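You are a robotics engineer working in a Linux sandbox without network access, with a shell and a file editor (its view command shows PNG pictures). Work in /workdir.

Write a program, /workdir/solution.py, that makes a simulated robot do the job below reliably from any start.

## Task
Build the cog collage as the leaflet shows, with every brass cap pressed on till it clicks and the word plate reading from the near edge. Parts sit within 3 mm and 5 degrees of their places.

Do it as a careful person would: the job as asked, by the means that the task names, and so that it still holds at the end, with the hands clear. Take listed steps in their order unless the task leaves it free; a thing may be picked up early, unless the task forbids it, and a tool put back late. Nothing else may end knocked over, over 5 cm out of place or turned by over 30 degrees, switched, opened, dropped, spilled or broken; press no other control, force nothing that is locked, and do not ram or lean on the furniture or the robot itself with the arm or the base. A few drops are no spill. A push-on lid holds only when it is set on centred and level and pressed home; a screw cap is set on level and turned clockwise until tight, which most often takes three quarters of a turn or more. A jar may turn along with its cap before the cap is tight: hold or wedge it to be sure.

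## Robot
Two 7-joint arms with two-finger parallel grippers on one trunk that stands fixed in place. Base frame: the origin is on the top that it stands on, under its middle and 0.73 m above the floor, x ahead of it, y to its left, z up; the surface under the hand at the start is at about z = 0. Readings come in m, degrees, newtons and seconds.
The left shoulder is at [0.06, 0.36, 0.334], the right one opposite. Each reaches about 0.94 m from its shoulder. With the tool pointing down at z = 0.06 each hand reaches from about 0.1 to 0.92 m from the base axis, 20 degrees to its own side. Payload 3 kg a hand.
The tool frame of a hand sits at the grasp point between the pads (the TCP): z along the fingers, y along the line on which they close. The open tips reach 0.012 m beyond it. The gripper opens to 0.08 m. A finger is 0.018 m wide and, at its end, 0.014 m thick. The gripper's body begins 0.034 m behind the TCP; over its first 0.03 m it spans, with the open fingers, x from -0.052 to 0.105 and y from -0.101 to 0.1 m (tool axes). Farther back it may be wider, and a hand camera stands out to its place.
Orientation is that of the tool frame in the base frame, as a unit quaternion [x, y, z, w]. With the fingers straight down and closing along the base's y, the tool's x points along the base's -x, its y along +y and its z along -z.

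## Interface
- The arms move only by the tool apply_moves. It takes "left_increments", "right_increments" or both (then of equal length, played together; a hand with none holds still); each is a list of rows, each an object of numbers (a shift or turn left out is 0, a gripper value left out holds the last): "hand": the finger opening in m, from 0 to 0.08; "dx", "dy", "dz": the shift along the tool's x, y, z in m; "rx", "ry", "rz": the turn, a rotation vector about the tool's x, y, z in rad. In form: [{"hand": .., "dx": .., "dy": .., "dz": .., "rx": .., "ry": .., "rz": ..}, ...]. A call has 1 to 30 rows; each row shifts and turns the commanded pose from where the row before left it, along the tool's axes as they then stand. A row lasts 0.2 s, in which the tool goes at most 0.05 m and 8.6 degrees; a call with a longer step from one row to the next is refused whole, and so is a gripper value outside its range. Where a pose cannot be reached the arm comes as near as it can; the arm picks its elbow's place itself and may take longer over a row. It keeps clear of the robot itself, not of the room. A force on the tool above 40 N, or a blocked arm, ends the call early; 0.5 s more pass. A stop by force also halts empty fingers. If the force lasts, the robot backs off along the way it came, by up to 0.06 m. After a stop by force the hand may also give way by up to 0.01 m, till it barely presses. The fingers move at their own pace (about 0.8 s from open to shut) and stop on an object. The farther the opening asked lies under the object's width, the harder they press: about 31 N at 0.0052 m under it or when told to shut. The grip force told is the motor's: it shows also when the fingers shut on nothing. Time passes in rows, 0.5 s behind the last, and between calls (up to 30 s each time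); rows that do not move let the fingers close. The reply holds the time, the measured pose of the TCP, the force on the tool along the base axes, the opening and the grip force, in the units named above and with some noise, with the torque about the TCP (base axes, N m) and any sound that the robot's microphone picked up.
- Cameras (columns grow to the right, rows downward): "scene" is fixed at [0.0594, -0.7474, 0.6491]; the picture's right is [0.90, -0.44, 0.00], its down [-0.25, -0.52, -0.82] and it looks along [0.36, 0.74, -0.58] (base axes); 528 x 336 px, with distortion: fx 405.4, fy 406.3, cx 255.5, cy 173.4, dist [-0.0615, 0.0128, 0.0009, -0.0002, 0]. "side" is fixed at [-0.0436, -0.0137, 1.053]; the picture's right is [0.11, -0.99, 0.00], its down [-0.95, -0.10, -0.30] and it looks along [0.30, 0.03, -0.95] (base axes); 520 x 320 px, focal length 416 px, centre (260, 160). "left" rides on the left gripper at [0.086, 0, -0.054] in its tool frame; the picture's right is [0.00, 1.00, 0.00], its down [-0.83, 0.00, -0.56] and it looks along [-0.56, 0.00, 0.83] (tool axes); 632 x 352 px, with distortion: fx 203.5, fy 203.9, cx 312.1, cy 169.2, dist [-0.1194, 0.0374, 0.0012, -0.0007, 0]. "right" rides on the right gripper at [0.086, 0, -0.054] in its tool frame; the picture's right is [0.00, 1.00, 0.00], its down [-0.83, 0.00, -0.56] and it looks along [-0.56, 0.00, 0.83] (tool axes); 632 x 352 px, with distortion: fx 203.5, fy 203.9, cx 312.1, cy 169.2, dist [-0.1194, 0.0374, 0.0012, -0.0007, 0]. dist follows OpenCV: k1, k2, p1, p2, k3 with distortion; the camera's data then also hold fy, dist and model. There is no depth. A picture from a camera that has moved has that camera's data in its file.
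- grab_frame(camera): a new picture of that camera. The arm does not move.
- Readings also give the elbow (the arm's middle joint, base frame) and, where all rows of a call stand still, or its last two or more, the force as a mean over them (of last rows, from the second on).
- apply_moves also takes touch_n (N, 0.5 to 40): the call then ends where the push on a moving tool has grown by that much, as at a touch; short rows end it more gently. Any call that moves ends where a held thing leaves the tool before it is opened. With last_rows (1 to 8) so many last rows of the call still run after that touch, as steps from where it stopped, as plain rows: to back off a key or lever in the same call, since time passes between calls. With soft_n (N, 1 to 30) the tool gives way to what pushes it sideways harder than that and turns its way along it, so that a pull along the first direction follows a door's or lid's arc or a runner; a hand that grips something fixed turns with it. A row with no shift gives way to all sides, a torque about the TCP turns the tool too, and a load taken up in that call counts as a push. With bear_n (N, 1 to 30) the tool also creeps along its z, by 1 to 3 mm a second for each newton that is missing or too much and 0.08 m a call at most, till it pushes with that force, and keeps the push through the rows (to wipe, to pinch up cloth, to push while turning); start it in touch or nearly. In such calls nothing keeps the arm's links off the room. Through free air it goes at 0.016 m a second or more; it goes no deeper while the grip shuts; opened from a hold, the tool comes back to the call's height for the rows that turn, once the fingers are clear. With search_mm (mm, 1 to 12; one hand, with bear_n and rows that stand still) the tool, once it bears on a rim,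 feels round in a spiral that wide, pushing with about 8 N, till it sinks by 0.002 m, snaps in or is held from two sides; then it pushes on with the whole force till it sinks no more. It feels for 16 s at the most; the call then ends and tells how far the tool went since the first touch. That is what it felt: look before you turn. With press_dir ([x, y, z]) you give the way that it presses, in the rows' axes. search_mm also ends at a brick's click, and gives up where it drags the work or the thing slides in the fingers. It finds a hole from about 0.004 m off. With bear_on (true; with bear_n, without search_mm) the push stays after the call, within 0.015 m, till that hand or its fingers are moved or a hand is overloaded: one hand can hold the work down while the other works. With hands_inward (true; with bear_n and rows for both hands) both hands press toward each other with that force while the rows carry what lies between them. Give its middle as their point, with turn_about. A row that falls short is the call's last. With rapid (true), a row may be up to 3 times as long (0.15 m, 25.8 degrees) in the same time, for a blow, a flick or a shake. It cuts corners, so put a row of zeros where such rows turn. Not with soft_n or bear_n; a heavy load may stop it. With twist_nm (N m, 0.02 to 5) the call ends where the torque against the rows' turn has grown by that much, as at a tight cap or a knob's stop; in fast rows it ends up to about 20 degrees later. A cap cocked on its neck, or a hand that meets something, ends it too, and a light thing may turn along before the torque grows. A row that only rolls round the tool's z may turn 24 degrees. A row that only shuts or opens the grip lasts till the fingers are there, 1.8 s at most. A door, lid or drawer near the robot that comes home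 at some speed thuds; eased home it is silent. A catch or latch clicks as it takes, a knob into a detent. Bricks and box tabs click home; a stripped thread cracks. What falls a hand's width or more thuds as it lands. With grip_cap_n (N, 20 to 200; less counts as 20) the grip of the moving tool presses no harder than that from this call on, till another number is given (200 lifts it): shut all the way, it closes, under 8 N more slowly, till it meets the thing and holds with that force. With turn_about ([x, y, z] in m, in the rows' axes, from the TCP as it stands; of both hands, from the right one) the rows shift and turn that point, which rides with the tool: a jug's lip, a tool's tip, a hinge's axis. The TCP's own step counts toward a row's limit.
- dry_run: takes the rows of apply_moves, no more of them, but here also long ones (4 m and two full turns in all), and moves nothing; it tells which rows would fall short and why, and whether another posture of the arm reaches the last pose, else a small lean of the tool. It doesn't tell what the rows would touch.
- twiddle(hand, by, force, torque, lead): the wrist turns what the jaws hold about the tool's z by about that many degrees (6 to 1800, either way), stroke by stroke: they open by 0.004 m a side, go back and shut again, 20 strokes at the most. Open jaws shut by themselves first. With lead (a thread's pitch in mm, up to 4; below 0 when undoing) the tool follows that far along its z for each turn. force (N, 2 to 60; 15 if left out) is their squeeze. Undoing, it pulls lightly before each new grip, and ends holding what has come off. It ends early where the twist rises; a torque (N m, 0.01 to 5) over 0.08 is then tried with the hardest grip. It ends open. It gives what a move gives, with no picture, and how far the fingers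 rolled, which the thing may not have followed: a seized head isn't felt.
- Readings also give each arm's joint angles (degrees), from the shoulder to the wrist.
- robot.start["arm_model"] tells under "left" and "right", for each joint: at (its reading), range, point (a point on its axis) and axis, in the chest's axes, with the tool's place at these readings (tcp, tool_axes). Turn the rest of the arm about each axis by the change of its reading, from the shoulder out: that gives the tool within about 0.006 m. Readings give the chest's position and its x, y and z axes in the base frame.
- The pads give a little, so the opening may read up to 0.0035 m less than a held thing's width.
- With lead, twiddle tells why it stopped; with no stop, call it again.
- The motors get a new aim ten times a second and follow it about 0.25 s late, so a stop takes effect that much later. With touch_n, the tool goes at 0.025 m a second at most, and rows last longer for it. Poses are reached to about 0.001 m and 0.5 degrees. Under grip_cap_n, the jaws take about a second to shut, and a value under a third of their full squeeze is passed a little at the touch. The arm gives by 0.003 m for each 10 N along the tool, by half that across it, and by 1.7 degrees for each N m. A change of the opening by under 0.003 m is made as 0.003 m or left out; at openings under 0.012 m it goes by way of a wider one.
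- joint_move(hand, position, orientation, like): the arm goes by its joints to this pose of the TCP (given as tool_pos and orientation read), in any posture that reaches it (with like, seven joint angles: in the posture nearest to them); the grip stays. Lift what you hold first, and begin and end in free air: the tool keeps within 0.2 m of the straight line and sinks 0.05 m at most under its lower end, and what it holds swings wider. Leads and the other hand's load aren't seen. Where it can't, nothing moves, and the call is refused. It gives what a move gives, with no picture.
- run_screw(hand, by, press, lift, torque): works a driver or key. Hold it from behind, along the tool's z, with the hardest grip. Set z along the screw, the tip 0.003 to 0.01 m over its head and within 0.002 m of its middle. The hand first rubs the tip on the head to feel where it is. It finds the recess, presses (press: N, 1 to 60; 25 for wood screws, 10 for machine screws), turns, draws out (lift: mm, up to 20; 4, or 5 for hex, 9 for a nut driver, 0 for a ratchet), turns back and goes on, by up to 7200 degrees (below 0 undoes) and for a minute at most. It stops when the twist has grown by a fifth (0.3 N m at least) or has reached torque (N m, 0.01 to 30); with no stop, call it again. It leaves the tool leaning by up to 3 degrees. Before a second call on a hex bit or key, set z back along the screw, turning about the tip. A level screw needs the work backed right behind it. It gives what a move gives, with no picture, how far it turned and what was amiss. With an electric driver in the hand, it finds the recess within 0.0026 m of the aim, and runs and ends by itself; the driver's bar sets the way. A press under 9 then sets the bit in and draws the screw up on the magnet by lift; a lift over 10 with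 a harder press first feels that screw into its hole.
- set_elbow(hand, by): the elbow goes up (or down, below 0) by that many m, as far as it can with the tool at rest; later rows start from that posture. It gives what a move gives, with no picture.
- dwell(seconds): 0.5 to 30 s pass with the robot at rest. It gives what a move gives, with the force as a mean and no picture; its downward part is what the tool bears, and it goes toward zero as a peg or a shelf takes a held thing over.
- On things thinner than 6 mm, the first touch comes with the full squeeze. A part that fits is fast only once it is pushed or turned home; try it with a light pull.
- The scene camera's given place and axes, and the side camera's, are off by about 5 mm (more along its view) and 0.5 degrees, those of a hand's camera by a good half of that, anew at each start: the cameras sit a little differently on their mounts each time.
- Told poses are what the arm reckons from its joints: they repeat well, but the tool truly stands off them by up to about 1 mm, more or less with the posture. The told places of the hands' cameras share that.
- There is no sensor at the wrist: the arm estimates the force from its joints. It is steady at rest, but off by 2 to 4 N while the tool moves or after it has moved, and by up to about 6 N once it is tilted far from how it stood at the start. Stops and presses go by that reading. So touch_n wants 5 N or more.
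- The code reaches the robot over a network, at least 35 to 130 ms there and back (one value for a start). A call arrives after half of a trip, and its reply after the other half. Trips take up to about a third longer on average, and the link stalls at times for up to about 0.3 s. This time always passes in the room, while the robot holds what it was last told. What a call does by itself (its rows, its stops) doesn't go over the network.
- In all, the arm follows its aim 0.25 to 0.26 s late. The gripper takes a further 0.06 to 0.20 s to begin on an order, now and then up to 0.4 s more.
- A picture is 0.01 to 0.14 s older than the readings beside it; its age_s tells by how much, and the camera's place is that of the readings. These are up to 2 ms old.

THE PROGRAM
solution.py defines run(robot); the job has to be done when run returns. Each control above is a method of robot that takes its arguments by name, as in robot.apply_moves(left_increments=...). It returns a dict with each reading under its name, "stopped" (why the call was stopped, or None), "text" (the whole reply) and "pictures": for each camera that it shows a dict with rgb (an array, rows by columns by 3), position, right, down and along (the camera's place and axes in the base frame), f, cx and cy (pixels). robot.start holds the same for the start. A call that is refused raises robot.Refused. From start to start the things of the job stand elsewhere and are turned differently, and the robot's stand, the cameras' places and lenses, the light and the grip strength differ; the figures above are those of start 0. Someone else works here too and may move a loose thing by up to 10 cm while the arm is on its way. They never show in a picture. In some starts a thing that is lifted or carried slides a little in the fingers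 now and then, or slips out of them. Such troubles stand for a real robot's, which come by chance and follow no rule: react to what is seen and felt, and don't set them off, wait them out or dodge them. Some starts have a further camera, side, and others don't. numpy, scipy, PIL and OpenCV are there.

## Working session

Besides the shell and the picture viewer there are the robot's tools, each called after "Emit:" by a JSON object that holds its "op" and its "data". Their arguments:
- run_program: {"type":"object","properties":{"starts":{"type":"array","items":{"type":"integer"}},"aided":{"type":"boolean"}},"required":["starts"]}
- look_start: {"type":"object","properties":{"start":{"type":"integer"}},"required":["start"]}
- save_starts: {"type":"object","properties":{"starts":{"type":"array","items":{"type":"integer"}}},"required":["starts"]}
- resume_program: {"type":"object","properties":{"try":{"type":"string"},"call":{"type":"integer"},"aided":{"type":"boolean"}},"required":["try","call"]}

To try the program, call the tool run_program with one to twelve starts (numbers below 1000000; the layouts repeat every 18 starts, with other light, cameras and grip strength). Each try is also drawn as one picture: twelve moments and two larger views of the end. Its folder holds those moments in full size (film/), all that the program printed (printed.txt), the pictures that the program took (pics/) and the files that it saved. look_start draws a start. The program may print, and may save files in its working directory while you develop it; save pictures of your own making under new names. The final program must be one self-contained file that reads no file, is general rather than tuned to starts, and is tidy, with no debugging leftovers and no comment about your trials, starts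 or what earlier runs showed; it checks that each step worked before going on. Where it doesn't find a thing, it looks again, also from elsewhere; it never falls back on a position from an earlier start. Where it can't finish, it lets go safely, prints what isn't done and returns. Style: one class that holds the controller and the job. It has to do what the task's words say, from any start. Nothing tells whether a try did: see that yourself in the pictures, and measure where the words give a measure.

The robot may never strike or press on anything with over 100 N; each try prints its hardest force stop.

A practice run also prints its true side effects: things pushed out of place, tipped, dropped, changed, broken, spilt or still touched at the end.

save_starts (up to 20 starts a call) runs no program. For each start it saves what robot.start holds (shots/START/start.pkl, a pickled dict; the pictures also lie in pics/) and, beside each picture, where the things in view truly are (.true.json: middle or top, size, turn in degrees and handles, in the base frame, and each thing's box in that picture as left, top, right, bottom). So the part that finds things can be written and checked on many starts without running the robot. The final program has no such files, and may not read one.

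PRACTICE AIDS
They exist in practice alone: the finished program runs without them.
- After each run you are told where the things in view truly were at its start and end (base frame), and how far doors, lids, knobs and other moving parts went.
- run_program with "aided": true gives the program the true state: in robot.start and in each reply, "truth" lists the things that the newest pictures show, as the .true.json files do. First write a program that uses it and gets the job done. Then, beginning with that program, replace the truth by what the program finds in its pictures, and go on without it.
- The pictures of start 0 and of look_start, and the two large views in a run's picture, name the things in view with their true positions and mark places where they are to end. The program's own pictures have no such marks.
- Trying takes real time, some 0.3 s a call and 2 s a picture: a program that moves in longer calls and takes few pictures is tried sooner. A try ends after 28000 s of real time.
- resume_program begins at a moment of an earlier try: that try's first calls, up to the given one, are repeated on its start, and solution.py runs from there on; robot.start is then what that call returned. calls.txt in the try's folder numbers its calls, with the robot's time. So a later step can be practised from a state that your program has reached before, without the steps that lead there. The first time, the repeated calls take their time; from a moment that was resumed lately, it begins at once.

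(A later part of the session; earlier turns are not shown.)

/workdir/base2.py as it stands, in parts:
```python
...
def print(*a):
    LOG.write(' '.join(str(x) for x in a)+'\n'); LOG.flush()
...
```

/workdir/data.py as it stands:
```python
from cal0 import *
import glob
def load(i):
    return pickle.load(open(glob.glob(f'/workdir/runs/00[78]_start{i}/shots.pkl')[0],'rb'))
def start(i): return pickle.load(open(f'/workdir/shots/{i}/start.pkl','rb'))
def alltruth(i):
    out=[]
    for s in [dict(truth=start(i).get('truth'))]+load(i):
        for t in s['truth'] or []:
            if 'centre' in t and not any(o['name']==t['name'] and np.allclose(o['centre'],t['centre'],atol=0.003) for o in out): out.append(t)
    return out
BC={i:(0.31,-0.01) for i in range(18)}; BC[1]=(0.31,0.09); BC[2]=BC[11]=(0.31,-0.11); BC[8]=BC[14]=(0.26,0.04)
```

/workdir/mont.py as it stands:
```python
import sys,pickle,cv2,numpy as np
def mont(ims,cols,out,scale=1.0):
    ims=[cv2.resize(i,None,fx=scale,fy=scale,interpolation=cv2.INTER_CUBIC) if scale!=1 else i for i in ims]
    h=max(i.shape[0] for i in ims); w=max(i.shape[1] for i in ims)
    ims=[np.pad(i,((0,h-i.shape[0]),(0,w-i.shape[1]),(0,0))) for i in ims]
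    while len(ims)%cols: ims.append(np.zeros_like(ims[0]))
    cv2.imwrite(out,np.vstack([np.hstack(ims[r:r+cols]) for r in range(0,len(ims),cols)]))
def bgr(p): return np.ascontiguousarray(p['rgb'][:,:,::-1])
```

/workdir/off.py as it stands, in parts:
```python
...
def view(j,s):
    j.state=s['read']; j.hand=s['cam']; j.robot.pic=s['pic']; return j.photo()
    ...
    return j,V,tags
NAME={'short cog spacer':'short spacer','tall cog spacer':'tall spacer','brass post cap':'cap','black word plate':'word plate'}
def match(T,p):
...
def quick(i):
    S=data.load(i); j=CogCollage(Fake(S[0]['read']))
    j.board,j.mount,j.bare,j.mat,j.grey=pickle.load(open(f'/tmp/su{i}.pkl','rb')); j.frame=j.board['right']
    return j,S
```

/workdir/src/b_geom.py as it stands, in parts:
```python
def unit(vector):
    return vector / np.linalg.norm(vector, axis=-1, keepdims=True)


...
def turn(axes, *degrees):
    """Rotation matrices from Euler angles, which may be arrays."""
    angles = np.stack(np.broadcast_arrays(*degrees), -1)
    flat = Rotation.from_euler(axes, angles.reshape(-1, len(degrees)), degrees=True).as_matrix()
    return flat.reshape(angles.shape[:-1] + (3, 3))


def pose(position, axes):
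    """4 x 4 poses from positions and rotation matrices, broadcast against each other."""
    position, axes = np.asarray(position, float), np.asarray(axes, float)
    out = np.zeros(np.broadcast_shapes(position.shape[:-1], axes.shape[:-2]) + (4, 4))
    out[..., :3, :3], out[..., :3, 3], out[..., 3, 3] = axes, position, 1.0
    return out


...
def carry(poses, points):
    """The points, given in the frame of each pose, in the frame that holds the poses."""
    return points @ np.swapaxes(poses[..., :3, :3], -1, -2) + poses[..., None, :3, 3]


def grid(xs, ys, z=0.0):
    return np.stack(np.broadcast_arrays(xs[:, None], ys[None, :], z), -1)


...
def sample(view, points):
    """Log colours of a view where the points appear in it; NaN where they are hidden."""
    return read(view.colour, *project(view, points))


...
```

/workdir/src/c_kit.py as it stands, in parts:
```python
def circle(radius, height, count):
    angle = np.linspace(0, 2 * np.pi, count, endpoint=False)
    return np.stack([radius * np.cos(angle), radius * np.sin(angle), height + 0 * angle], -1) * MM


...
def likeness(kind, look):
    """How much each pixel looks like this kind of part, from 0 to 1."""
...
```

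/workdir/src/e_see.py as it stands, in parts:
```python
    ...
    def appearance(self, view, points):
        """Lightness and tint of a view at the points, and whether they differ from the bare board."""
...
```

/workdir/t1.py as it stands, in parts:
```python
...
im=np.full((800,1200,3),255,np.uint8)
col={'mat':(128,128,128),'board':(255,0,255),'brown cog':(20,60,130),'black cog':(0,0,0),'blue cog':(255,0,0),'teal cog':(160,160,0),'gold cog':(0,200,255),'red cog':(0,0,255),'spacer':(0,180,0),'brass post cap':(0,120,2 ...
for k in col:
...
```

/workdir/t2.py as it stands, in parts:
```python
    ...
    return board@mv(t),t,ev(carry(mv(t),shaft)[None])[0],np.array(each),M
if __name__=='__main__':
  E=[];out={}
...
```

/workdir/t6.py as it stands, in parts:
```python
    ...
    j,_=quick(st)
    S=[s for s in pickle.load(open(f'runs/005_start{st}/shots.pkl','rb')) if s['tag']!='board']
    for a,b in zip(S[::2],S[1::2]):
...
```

View /workdir/v/a.png

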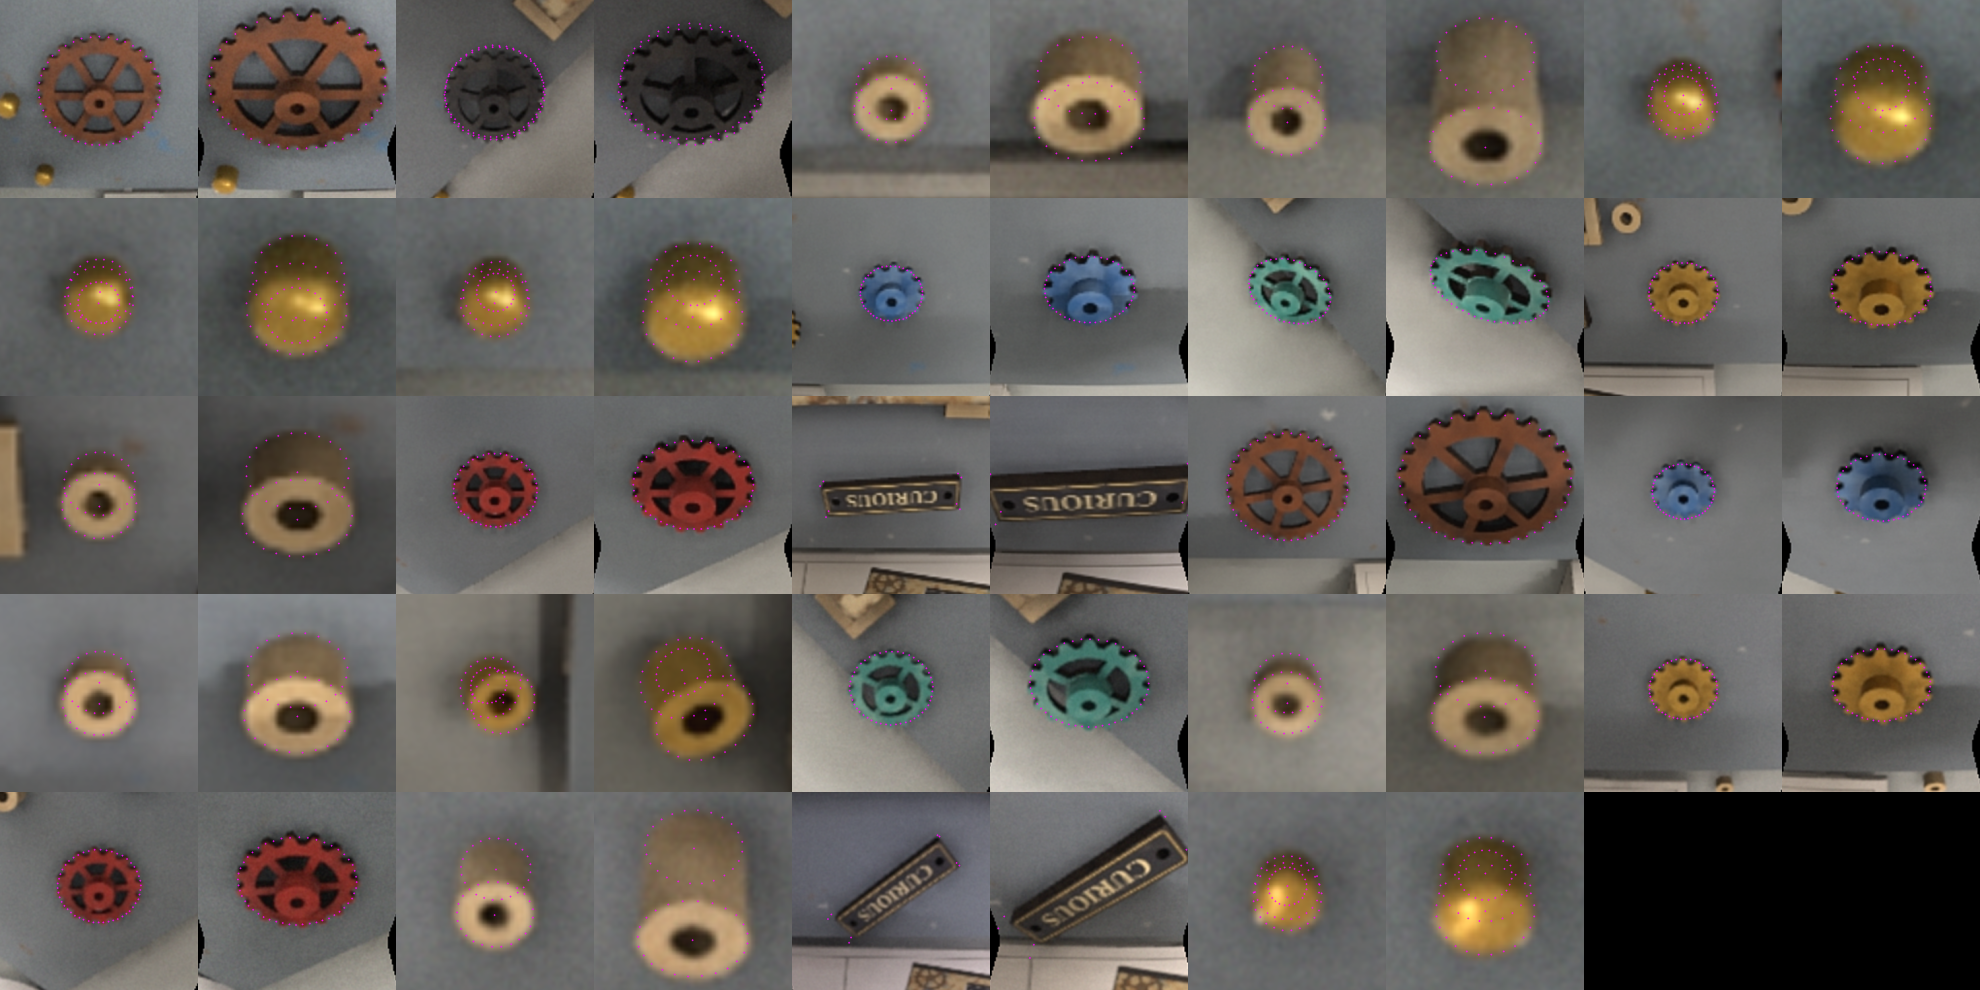

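```bash
cd /workdir; export OMP_NUM_THREADS=1
cat > t7.py <<'E'
from off import *
K={k.name:k for k in (BLUE,BLACK,BROWN,GOLD,TEAL,RED,SHORT,TALL,CAP,PLATE)}
ims=[]
def crop(j,v,k,c,P=None):
    ticks=np.linspace(-1,1,240)*(k.radius+0.008)
    sight=c-v.camera[:3,3]; across=unit(np.cross(v.camera[:3,1],sight))
    F=pose(v.camera[:3,3],np.stack([across,np.cross(unit(sight),across),unit(sight)],1))
    pts=carry(F,grid(ticks,ticks,np.linalg.norm(sight))).transpose(1,0,2)
    look=j.appearance(v,pts); im=np.uint8(np.clip(np.nan_to_num(np.exp(sample(v,pts)))*(160 if k.tint is None else 110),0,255))
    g=lambda x:np.repeat(np.uint8(np.clip(np.nan_to_num(x)*255,0,255))[...,None],3,-1)
    lk=g(likeness(k,look))
    if P is not None:
        q=carry(np.linalg.inv(F)@P,k.outline); q=q[:,:2]/q[:,2:]*np.linalg.norm(sight); q=(q-ticks[0])/(ticks[1]-ticks[0])
        for x,y in q: cv2.circle(lk,(int(round(x)),int(round(y))),1,(255,0,255),-1); cv2.circle(im,(int(round(x)),int(round(y))),1,(255,0,255),-1)
    return np.vstack([im,lk,g(0.7+look.light/2),g(0.3+look.tint.real),g(0.3-look.tint.imag*0.7)])
if __name__=='__main__':
  for st in (7,8):
    j,_=quick(st)
    S=[s for s in pickle.load(open(f'runs/005_start{st}/shots.pkl','rb')) if s['tag']!='board']
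    seen=set()
    for a,b in zip(S[::2],S[1::2]):
        if a['tag'] not in('black cog','black word plate','brass post cap') or (a['tag'],a['cam']) in seen: continue
        seen.add((a['tag'],a['cam']))
        V=[view(j,a),view(j,b)]; cam=V[0].camera
        T=[t for t in a['truth'] if t['name']==a['tag']]
        t=max(T,key=lambda t:unit(t['centre']-cam[:3,3])@cam[:3,2]); k=K[NAME.get(t['name'],t['name'])]
        print(t)
        for v in V[(a['tag']!='black cog'):]: ims.append(crop(j,v,k,np.array(t['centre']),pose(t['centre'],turn('z',t['yaw']))))
  cv2.imwrite('v/a.png',np.hstack(ims)[...,::-1])
E
python t7.py
```

```text
{'name': 'black cog', 'centre': [0.217, 0.178, 0.018], 'size': [0.066, 0.066, 0.014], 'yaw': 169.0, 'tilt': 0, 'foot_top_z': [0.011, 0.025]}
{'name': 'brass post cap', 'centre': [0.416, -0.288, 0.018], 'size': [0.015, 0.015, 0.014], 'yaw': 77.0, 'tilt': 0, 'foot_top_z': [0.011, 0.025]}
{'name': 'black word plate', 'centre': [0.455, 0.06, 0.016], 'size': [0.09, 0.022, 0.009], 'yaw': -86.0, 'tilt': 0, 'foot_top_z': [0.011, 0.02]}
{'name': 'brass post cap', 'centre': [0.415, -0.377, 0.007], 'size': [0.015, 0.015, 0.014], 'yaw': 78.0, 'tilt': 164, 'foot_top_z': [-0.002, 0.016]}
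{'name': 'black word plate', 'centre': [0.411, 0.079, 0.016], 'size': [0.09, 0.022, 0.009], 'yaw': -50.0, 'tilt': 0, 'foot_top_z': [0.011, 0.02]}
{'name': 'brass post cap', 'centre': [0.315, -0.25, 0.018], 'size': [0.015, 0.015, 0.014], 'yaw': 35.0, 'tilt': 0, 'foot_top_z': [0.011, 0.025]}
```

View /workdir/v/a.png

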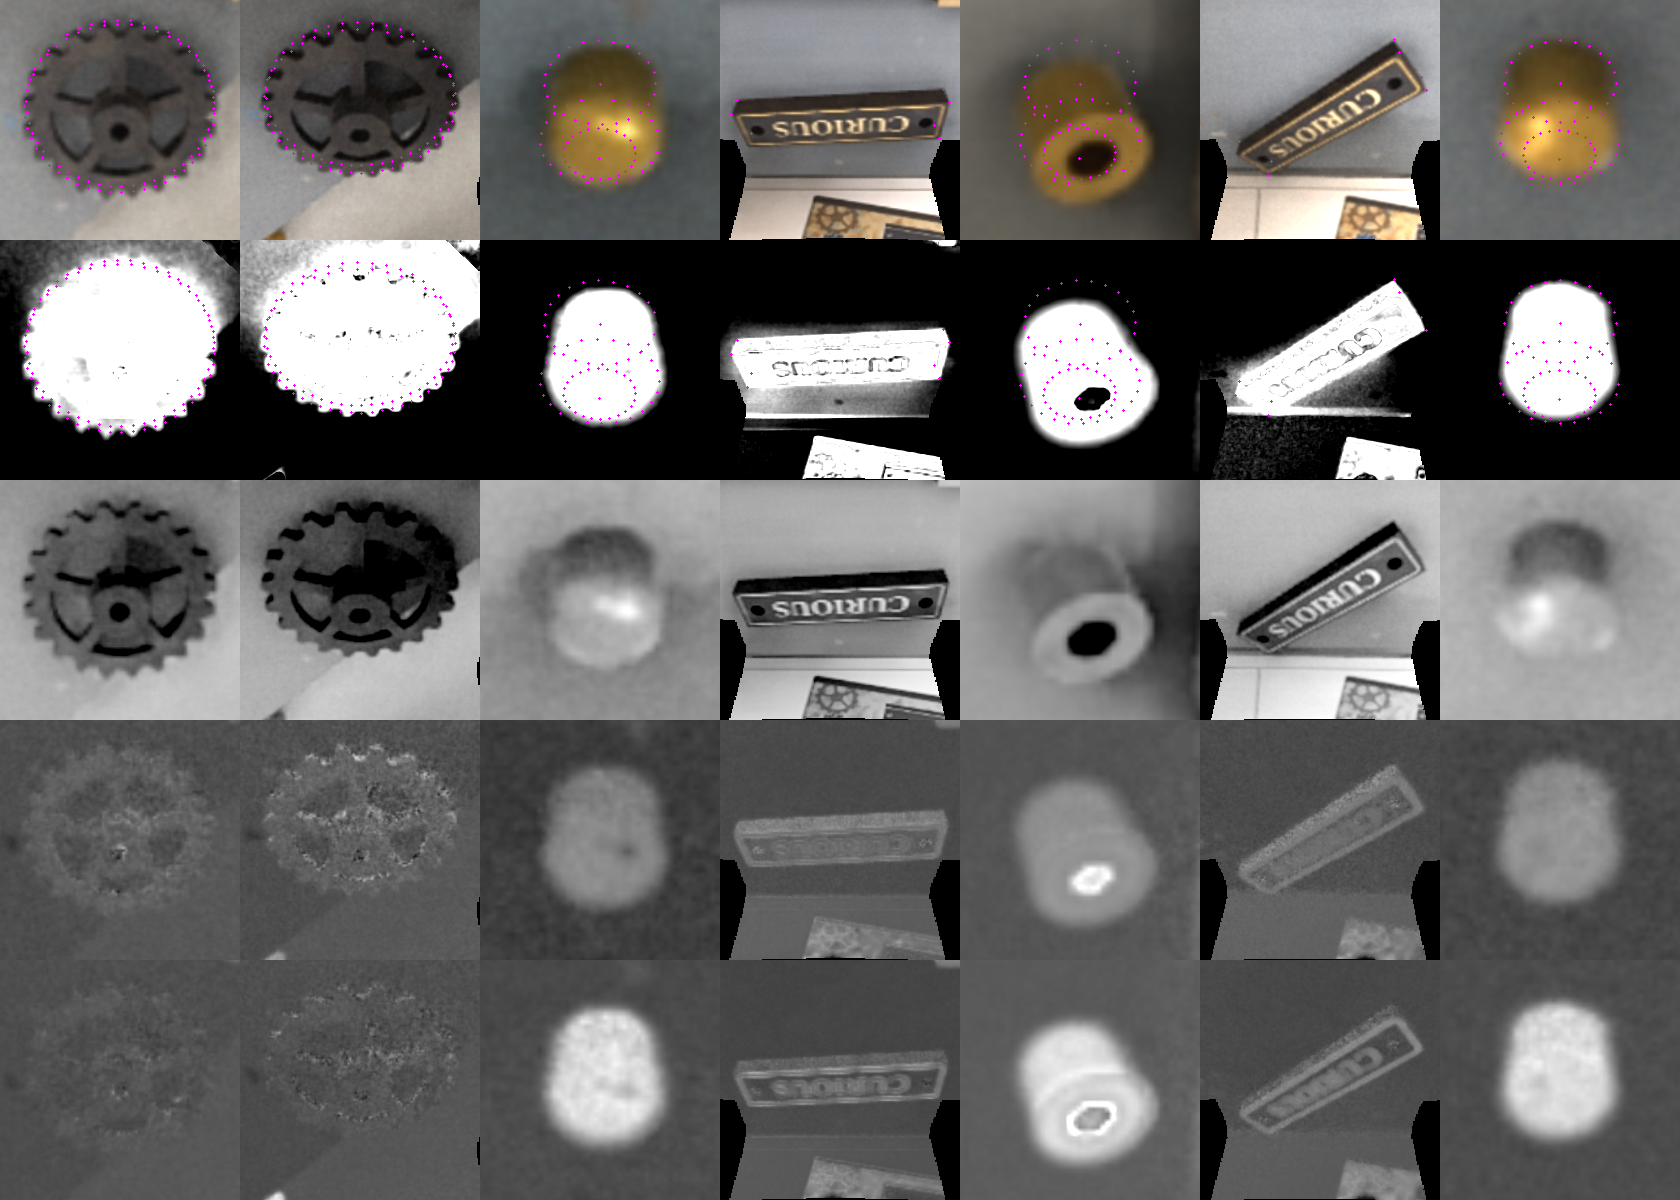

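```bash
cd /workdir; export OMP_NUM_THREADS=1
python - <<'E'
import pickle,numpy as np,cv2,data
S=pickle.load(open('runs/006_start7/shots.pkl','rb'))
print([(s['cam'][0],s['tag']) for s in S])
ims=[cv2.resize(s['pic']['rgb'][150:352,200:424],None,fx=1.7,fy=1.7,interpolation=cv2.INTER_CUBIC) for s in S][:15]
ims+=[ims[0]*0]*(-len(ims)%5)
cv2.imwrite('v/a.png',np.vstack([np.hstack(ims[i:i+5]) for i in range(0,len(ims),5)])[...,::-1])
for i in range(18):
    T=data.alltruth(i)
    print(i,[(t['name'].split()[0]+t['name'].split()[-1],t['centre'],t['tilt']) for t in T if t.get('tilt',0) not in (0,180) or (t.get('tilt',0)==180 and 'cap' in t['name'])], [(t['centre'][:2],t['yaw']) for t in T if 'plate' in t['name']])
E
cat runs/006_start7/log.txt | cut -c1-260 | head -70
```

```text
[('r', 'brown gripped'), ('r', 'brown lifted'), ('r', 'brown above'), ('r', 'brown done'), ('r', 'short gripped'), ('r', 'short lifted'), ('r', 'short above'), ('r', 'short above'), ('r', 'short above'), ('r', 'short done'), ('r', 'cap gripped'), ('r', 'cap lifted'), ('r', 'cap above'), ('r', 'cap pressed'), ('r', 'cap done'), ('r', 'tall gripped'), ('r', 'tall lifted'), ('r', 'tall above'), ('r', 'tall done')]
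0 [] [([0.456, 0.082], 56.0)]
1 [] [([0.477, 0.187], 105.0)]
2 [('blackcog', [0.166, 0.105, 0.013], 10)] [([0.455, -0.04], -86.0)]
3 [] [([0.455, 0.06], -86.0)]
4 [('brasscap', [0.541, -0.353, 0.007], 90)] [([0.455, 0.06], -86.0)]
5 [('tallspacer', [0.496, -0.435, 0.008], 90)] [([0.455, 0.06], -86.0)]
6 [] [([0.455, 0.06], -86.0)]
7 [('tealcog', [0.187, -0.189, 0.016], 19), ('brasscap', [0.187, 0.289, 0.007], 90)] [([0.455, 0.06], -86.0)]
8 [('brasscap', [0.354, -0.396, 0.007], 90), ('brasscap', [0.415, -0.377, 0.007], 164)] [([0.411, 0.079], -50.0)]
9 [('brasscap', [0.272, 0.425, 0.008], 128)] [([0.455, 0.06], -86.0)]
10 [] [([0.471, 0.12], -69.0)]
11 [] [([0.472, -0.059], -83.0)]
12 [('brasscap', [0.392, -0.449, 0.007], 89)] [([0.445, 0.104], -50.0)]
13 [('brasscap', [0.154, 0.286, 0.007], 89)] [([0.43, 0.029], -91.0)]
14 [('tealcog', [0.129, -0.212, 0.014], 15)] [([0.403, 0.045], -98.0)]
15 [('tallspacer', [0.526, -0.279, 0.008], 90)] [([0.455, 0.06], -86.0)]
16 [('brasscap', [0.49, -0.435, 0.007], 180)] [([0.455, 0.06], -86.0)]
17 [] [([0.481, 0.09], -100.0)]
l go [492.5 230.  360. ] err [-0.2  0.4  0.2] rot 0.0  F [-1.6, -1.0, -0.2] o 0.08 t 0.8 
r go [ 481.9 -290.   360. ] err [0.3 0.1 0.5] rot 0.1  F [0.5, -0.7, -3.4] o 0.08 t 1.6 
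l go [400. 620. 320.] err [ 0.7 -1.1  0.9] rot 0.2  F [-1.3, -0.9, 0.7] o 0.08 t 4.8 
r go [ 420. -250.  200.] err [-0.2  0.4  0.4] rot 0.2  F [-0.6, 0.3, 1.4] o 0.08 t 6.2 
r go [ 410. -225.  100.] err [ 0.2 -0.1 -0.7] rot 0.3  F [-1.9, 0.2, 0.4] o 0.04 t 7.4 
r go [ 410.  -225.    48.5] err [-0.1  0.   0. ] rot 0.3  F [1.2, 1.1, 0.4] o 0.04 t 8.6 
r go [ 410.  -225.    28.5] err [-0.6 -0.1  0.2] rot 0.3  F [0.4, 0.0, 1.8] o 0.04 t 10.1 
r grip [ 410.4 -225.1   28.5] err [0. 0. 0.] rot 0.0  F [-0.3, 0.9, 1.8] o 0.0184 t 11.3 
   ff 29.7
r go [ 410. -225.  100.] err [-0.7 -0.1  0.2] rot 0.5  F [1.3, 1.1, -0.9] o 0.0184 t 12.5 
r go [332.  63. 100.] err [-0.8  0.6 -1.3] rot 0.1  F [-0.3, -0.1, 0.2] o 0.0184 t 14.8 
r go [332.   63.   67.5] err [ 0.5 -0.7  0.1] rot 0.1  F [-0.5, 0.7, -0.2] o 0.0184 t 15.6 
r go [332.   63.   67.5] err [ 0.5  0.5 -0.2] rot 0.2  F [0.1, 0.3, -0.5] o 0.0184 t 16.4 
r go [332.   63.   67.5] err [-0.1 -0.6  0. ] rot 0.3  F [0.1, 0.3, -2.2] o 0.0184 t 17.3 
r go [332.   63.   37.5] err [-0.9  0.2  3.2] rot 0.3 stopped in row 7 (right hand): the force on the tool changed by as much as was asked; the commanded pose now lies on the row's line, as far along as the tool got F [-1.6, 0.8, 0.7] o 0.0184 t 19.6 ["stopped
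r grip [331.   63.2  40.6] err [0. 0. 0.] rot 0.0  F [-1.5, 1.1, 0.2] o 0.0304 t 20.7 
   ff 0.0
r go [331.   63.2 100. ] err [ 0.3 -0.3  0.2] rot 0.3  F [0.1, 1.0, -2.4] o 0.0304 t 21.7 
r go [489. -77. 100.] err [ 0.7  0.3 -0.3] rot 0.3  F [-1.7, 0.2, -0.6] o 0.0405 t 23.6 
r go [489.  -77.   44.5] err [0.1 0.7 0.3] rot 0.2  F [-0.3, -0.5, 0.3] o 0.0405 t 24.6 
r go [489.  -77.   24.5] err [-0.5  0.2 -0.1] rot 0.2  F [-1.6, 0.8, 1.6] o 0.0405 t 26.0 
r grip [488.3 -76.9  24.2] err [0. 0. 0.] rot 0.0  F [-0.9, 0.8, 1.7] o 0.0151 t 27.2 
   ff 30.0
r go [489. -77. 100.] err [-0.2 -0.9  0.7] rot 0.3  F [-0.8, -0.1, -1.7] o 0.0151 t 28.4 
r go [357.    4.6 100. ] err [ 0.2  1.2 -0.7] rot 0.1  F [0.8, 0.1, -0.8] o 0.0151 t 29.9 
r go [357.    4.6  73.5] err [ 0.9 -0.8 -0.4] rot 0.1  F [-1.7, 0.2, -0.3] o 0.0151 t 30.8 
r go [357.    4.6  73.5] err [-0.2  0.3 -0.1] rot 0.0  F [-0.8, -0.2, -0.2] o 0.0151 t 31.6 
r go [357.    4.6  73.5] err [-0.2  0.2 -0.2] rot 0.0  F [-1.1, -0.1, -0.2] o 0.0151 t 32.4 
r go [357.    4.6  33.5] err [-0.5 -0.1 33.8] rot 0.0 stopped in row 3 (right hand): the force on the tool changed by as much as was asked; the commanded pose now lies on the row's line, as far along as the tool got F [-1.0, -0.3, 0.5] o 0.0151 t 33.8 ["stoppe
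r go [356.    4.6 100. ] err [ 0.  -0.6  0.3] rot 0.1  F [-0.3, -1.2, -1.6] o 0.0151 t 34.6 
r go [356.    4.6  73.5] err [ 0.3  0.7 -0.3] rot 0.0  F [-0.9, -1.4, -0.4] o 0.0151 t 35.4 
r go [356.    4.6  73.5] err [ 0.1 -0.3  0.6] rot 0.0  F [-0.8, 0.3, -0.2] o 0.0151 t 36.2 
r go [356.    4.6  73.5] err [-0.2 -0.1 -0.7] rot 0.0  F [-0.4, 0.3, 0.3] o 0.0151 t 37.1 
r go [356.    4.6  33.5] err [-0.3  0.  33. ] rot 0.0 stopped in row 3 (right hand): the force on the tool changed by as much as was asked; the commanded pose now lies on the row's line, as far along as the tool got F [0.2, 0.5, 0.0] o 0.0151 t 38.5 ["stopped 
r go [355.2   4.6 100. ] err [-0.2 -0.1  0.1] rot 0.0  F [0.4, 1.2, -1.9] o 0.0151 t 39.3 
r go [355.2   4.6  73.5] err [0.3 0.3 0.9] rot 0.6  F [-1.3, -0.6, 1.3] o 0.0151 t 40.1 
r go [355.2   4.6  73.5] err [-0.1 -0.3 -0.5] rot 0.1  F [-0.2, -1.4, 0.4] o 0.0151 t 40.9 
r go [355.2   4.6  73.5] err [-0.2 -0.3 -0.4] rot 0.1  F [-0.2, -1.3, 0.4] o 0.0151 t 41.7 
r go [355.2   4.6  33.5] err [-0.5  0.  25.2] rot 0.5 stopped in row 5 (right hand): the force on the tool changed by as much as was asked; the commanded pose now lies on the row's line, as far along as the tool got F [0.0, -0.1, -0.7] o 0.0147 t 43.5 ["stoppe
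r search [354.4   4.8  35.7] err [0. 0. 0.] rot 0.0 stopped in row 1 (right hand): it sank and bears again, or is held from two sides; the commanded pose is now the measured one F [0.6, 0.3, 0.5] o 0.0147 t 49.2 ['the right tool went since the first touch: [-0
r grip [356.6   0.9  35.5] err [0. 0. 0.] rot 0.0  F [2.9, -8.4, 2.4] o 0.0279 t 50.2 
   ff 0.1
r go [356.6   0.9 100. ] err [-3.1  3.1 -0.2] rot 0.6  F [0.0, 0.2, 0.5] o 0.0297 t 51.2 
r go [ 416. -288.  100.] err [0.5 0.2 0.9] rot 0.1  F [-1.0, 2.2, 0.5] o 0.0398 t 53.4 
r go [ 416.  -288.    46.5] err [-0.4 -0.1 -0.6] rot 0.2  F [0.1, 0.8, 0.8] o 0.0398 t 54.4 
r go [ 416.  -288.    26.5] err [ 0.  -0.2  0.5] rot 0.2  F [-0.8, -0.3, 0.7] o 0.0398 t 55.8 
r grip [ 415.9 -288.3   27. ] err [0. 0. 0.] rot 0.0  F [-0.9, -0.4, 0.7] o 0.0143 t 57.0 
   ff 30.4
r go [ 416. -288.  100.] err [-0.3  0.8 -0.7] rot 0.2  F [0.4, -0.4, -1.4] o 0.0143 t 58.1 
r go [332.  63. 100.] err [-1.3 -0.4  1. ] rot 0.1  F [-1.4, 0.2, 0.8] o 0.0143 t 60.7 
r go [332.   63.   65.5] err [0.3 0.6 0.3] rot 0.2  F [-0.4, -0.1, 0.1] o 0.0143 t 61.5 
r go [332.   63.   65.5] err [ 0.5 -0.4 -0.5] rot 0.2  F [-1.2, -0.3, 0.2] o 0.0143 t 62.5 
r go [332.   63.   65.5] err [-0.5 -0.4 -0.4] rot 0.2  F [-0.1, -0.7, -0.9] o 0.0143 t 63.3 
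r go [332.   63.   49.5] err [-0.6  0.1  9.2] rot 0.4 stopped in row 4 (right hand): the force on the tool changed by as much as was asked; the commanded pose now lies on the row's line, as far along as the tool got F [-0.3, 1.3, -0.8] o 0.0143 t 64.8 ["stoppe
r bear12 [331.3  63.   53.2] err [0. 0. 0.] rot 0.0  F [-2.8, -2.1, 12.1] o 0.0143 t 66.4 ['heard: snap']
r bear20 [331.8  63.2  52. ] err [0. 0. 0.] rot 0.0  F [-5.1, -4.9, 19.9] o 0.0139 t 68.0 
r bear28 [331.9  63.3  51.9] err [0. 0. 0.] rot 0.0  F [-6.9, -7.6, 27.9] o 0.0139 t 69.6 
r grip [331.6  62.9  51.8] err [0. 0. 0.] rot 0.0  F [-1.2, 0.3, -0.6] o 0.03 t 71.6 
   ff 0.1
r go [331.6  62.9 100. ] err [-0.3  0.1 -9.9] rot 0.4  F [-0.6, 0.7, -0.9] o 0.03 t 72.6 
r go [ 493. -324.  100.] err [-0.8 -1.3 -1.8] rot 0.5  F [-1.7, 1.1, 0.2] o 0.04 t 75.4 
r go [ 493. -324.   51.] err [0.2 0.7 0.5] rot 0.5  F [-0.9, -0.2, 0.0] o 0.04 t 76.4 
r go [ 493. -324.   31.] err [-0.1 -0.1  0. ] rot 0.4  F [-0.7, 0.3, 1.2] o 0.04 t 77.9 
r grip [ 492.9 -324.1   31. ] err [0. 0. 0.] rot 0.0  F [-0.7, 0.2, 1.1] o 0.0149 t 79.1 
   ff 30.6
r go [ 493. -324.  100.] err [ 0.1 -0.4  0.7] rot 0.2  F [0.2, 0.0, -1.0] o 0.0149 t 80.2 
r go [308.   11.8 100. ] err [-0.8  0.3 -0.3] rot 0.4  F [-1.4, -0.9, -0.7] o 0.0149 t 82.8 
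r go [308.   11.8  90. ] err [-0.5 -1.   0.2] rot 0.3  F [-0.7, 1.4, 0.7] o 0.0149 t 83.6 
r go [308.   11.8  90. ] err [ 0.4 -0.  -0. ] rot 0.2  F [-1.5, 1.3, 0.4] o 0.0149 t 84.4 
r go [308.   11.8  90. ] err [ 0.4 -0.  -0. ] rot 0.6  F [-1.4, 1.2, 0.6] o 0.0149 t 85.2 
```

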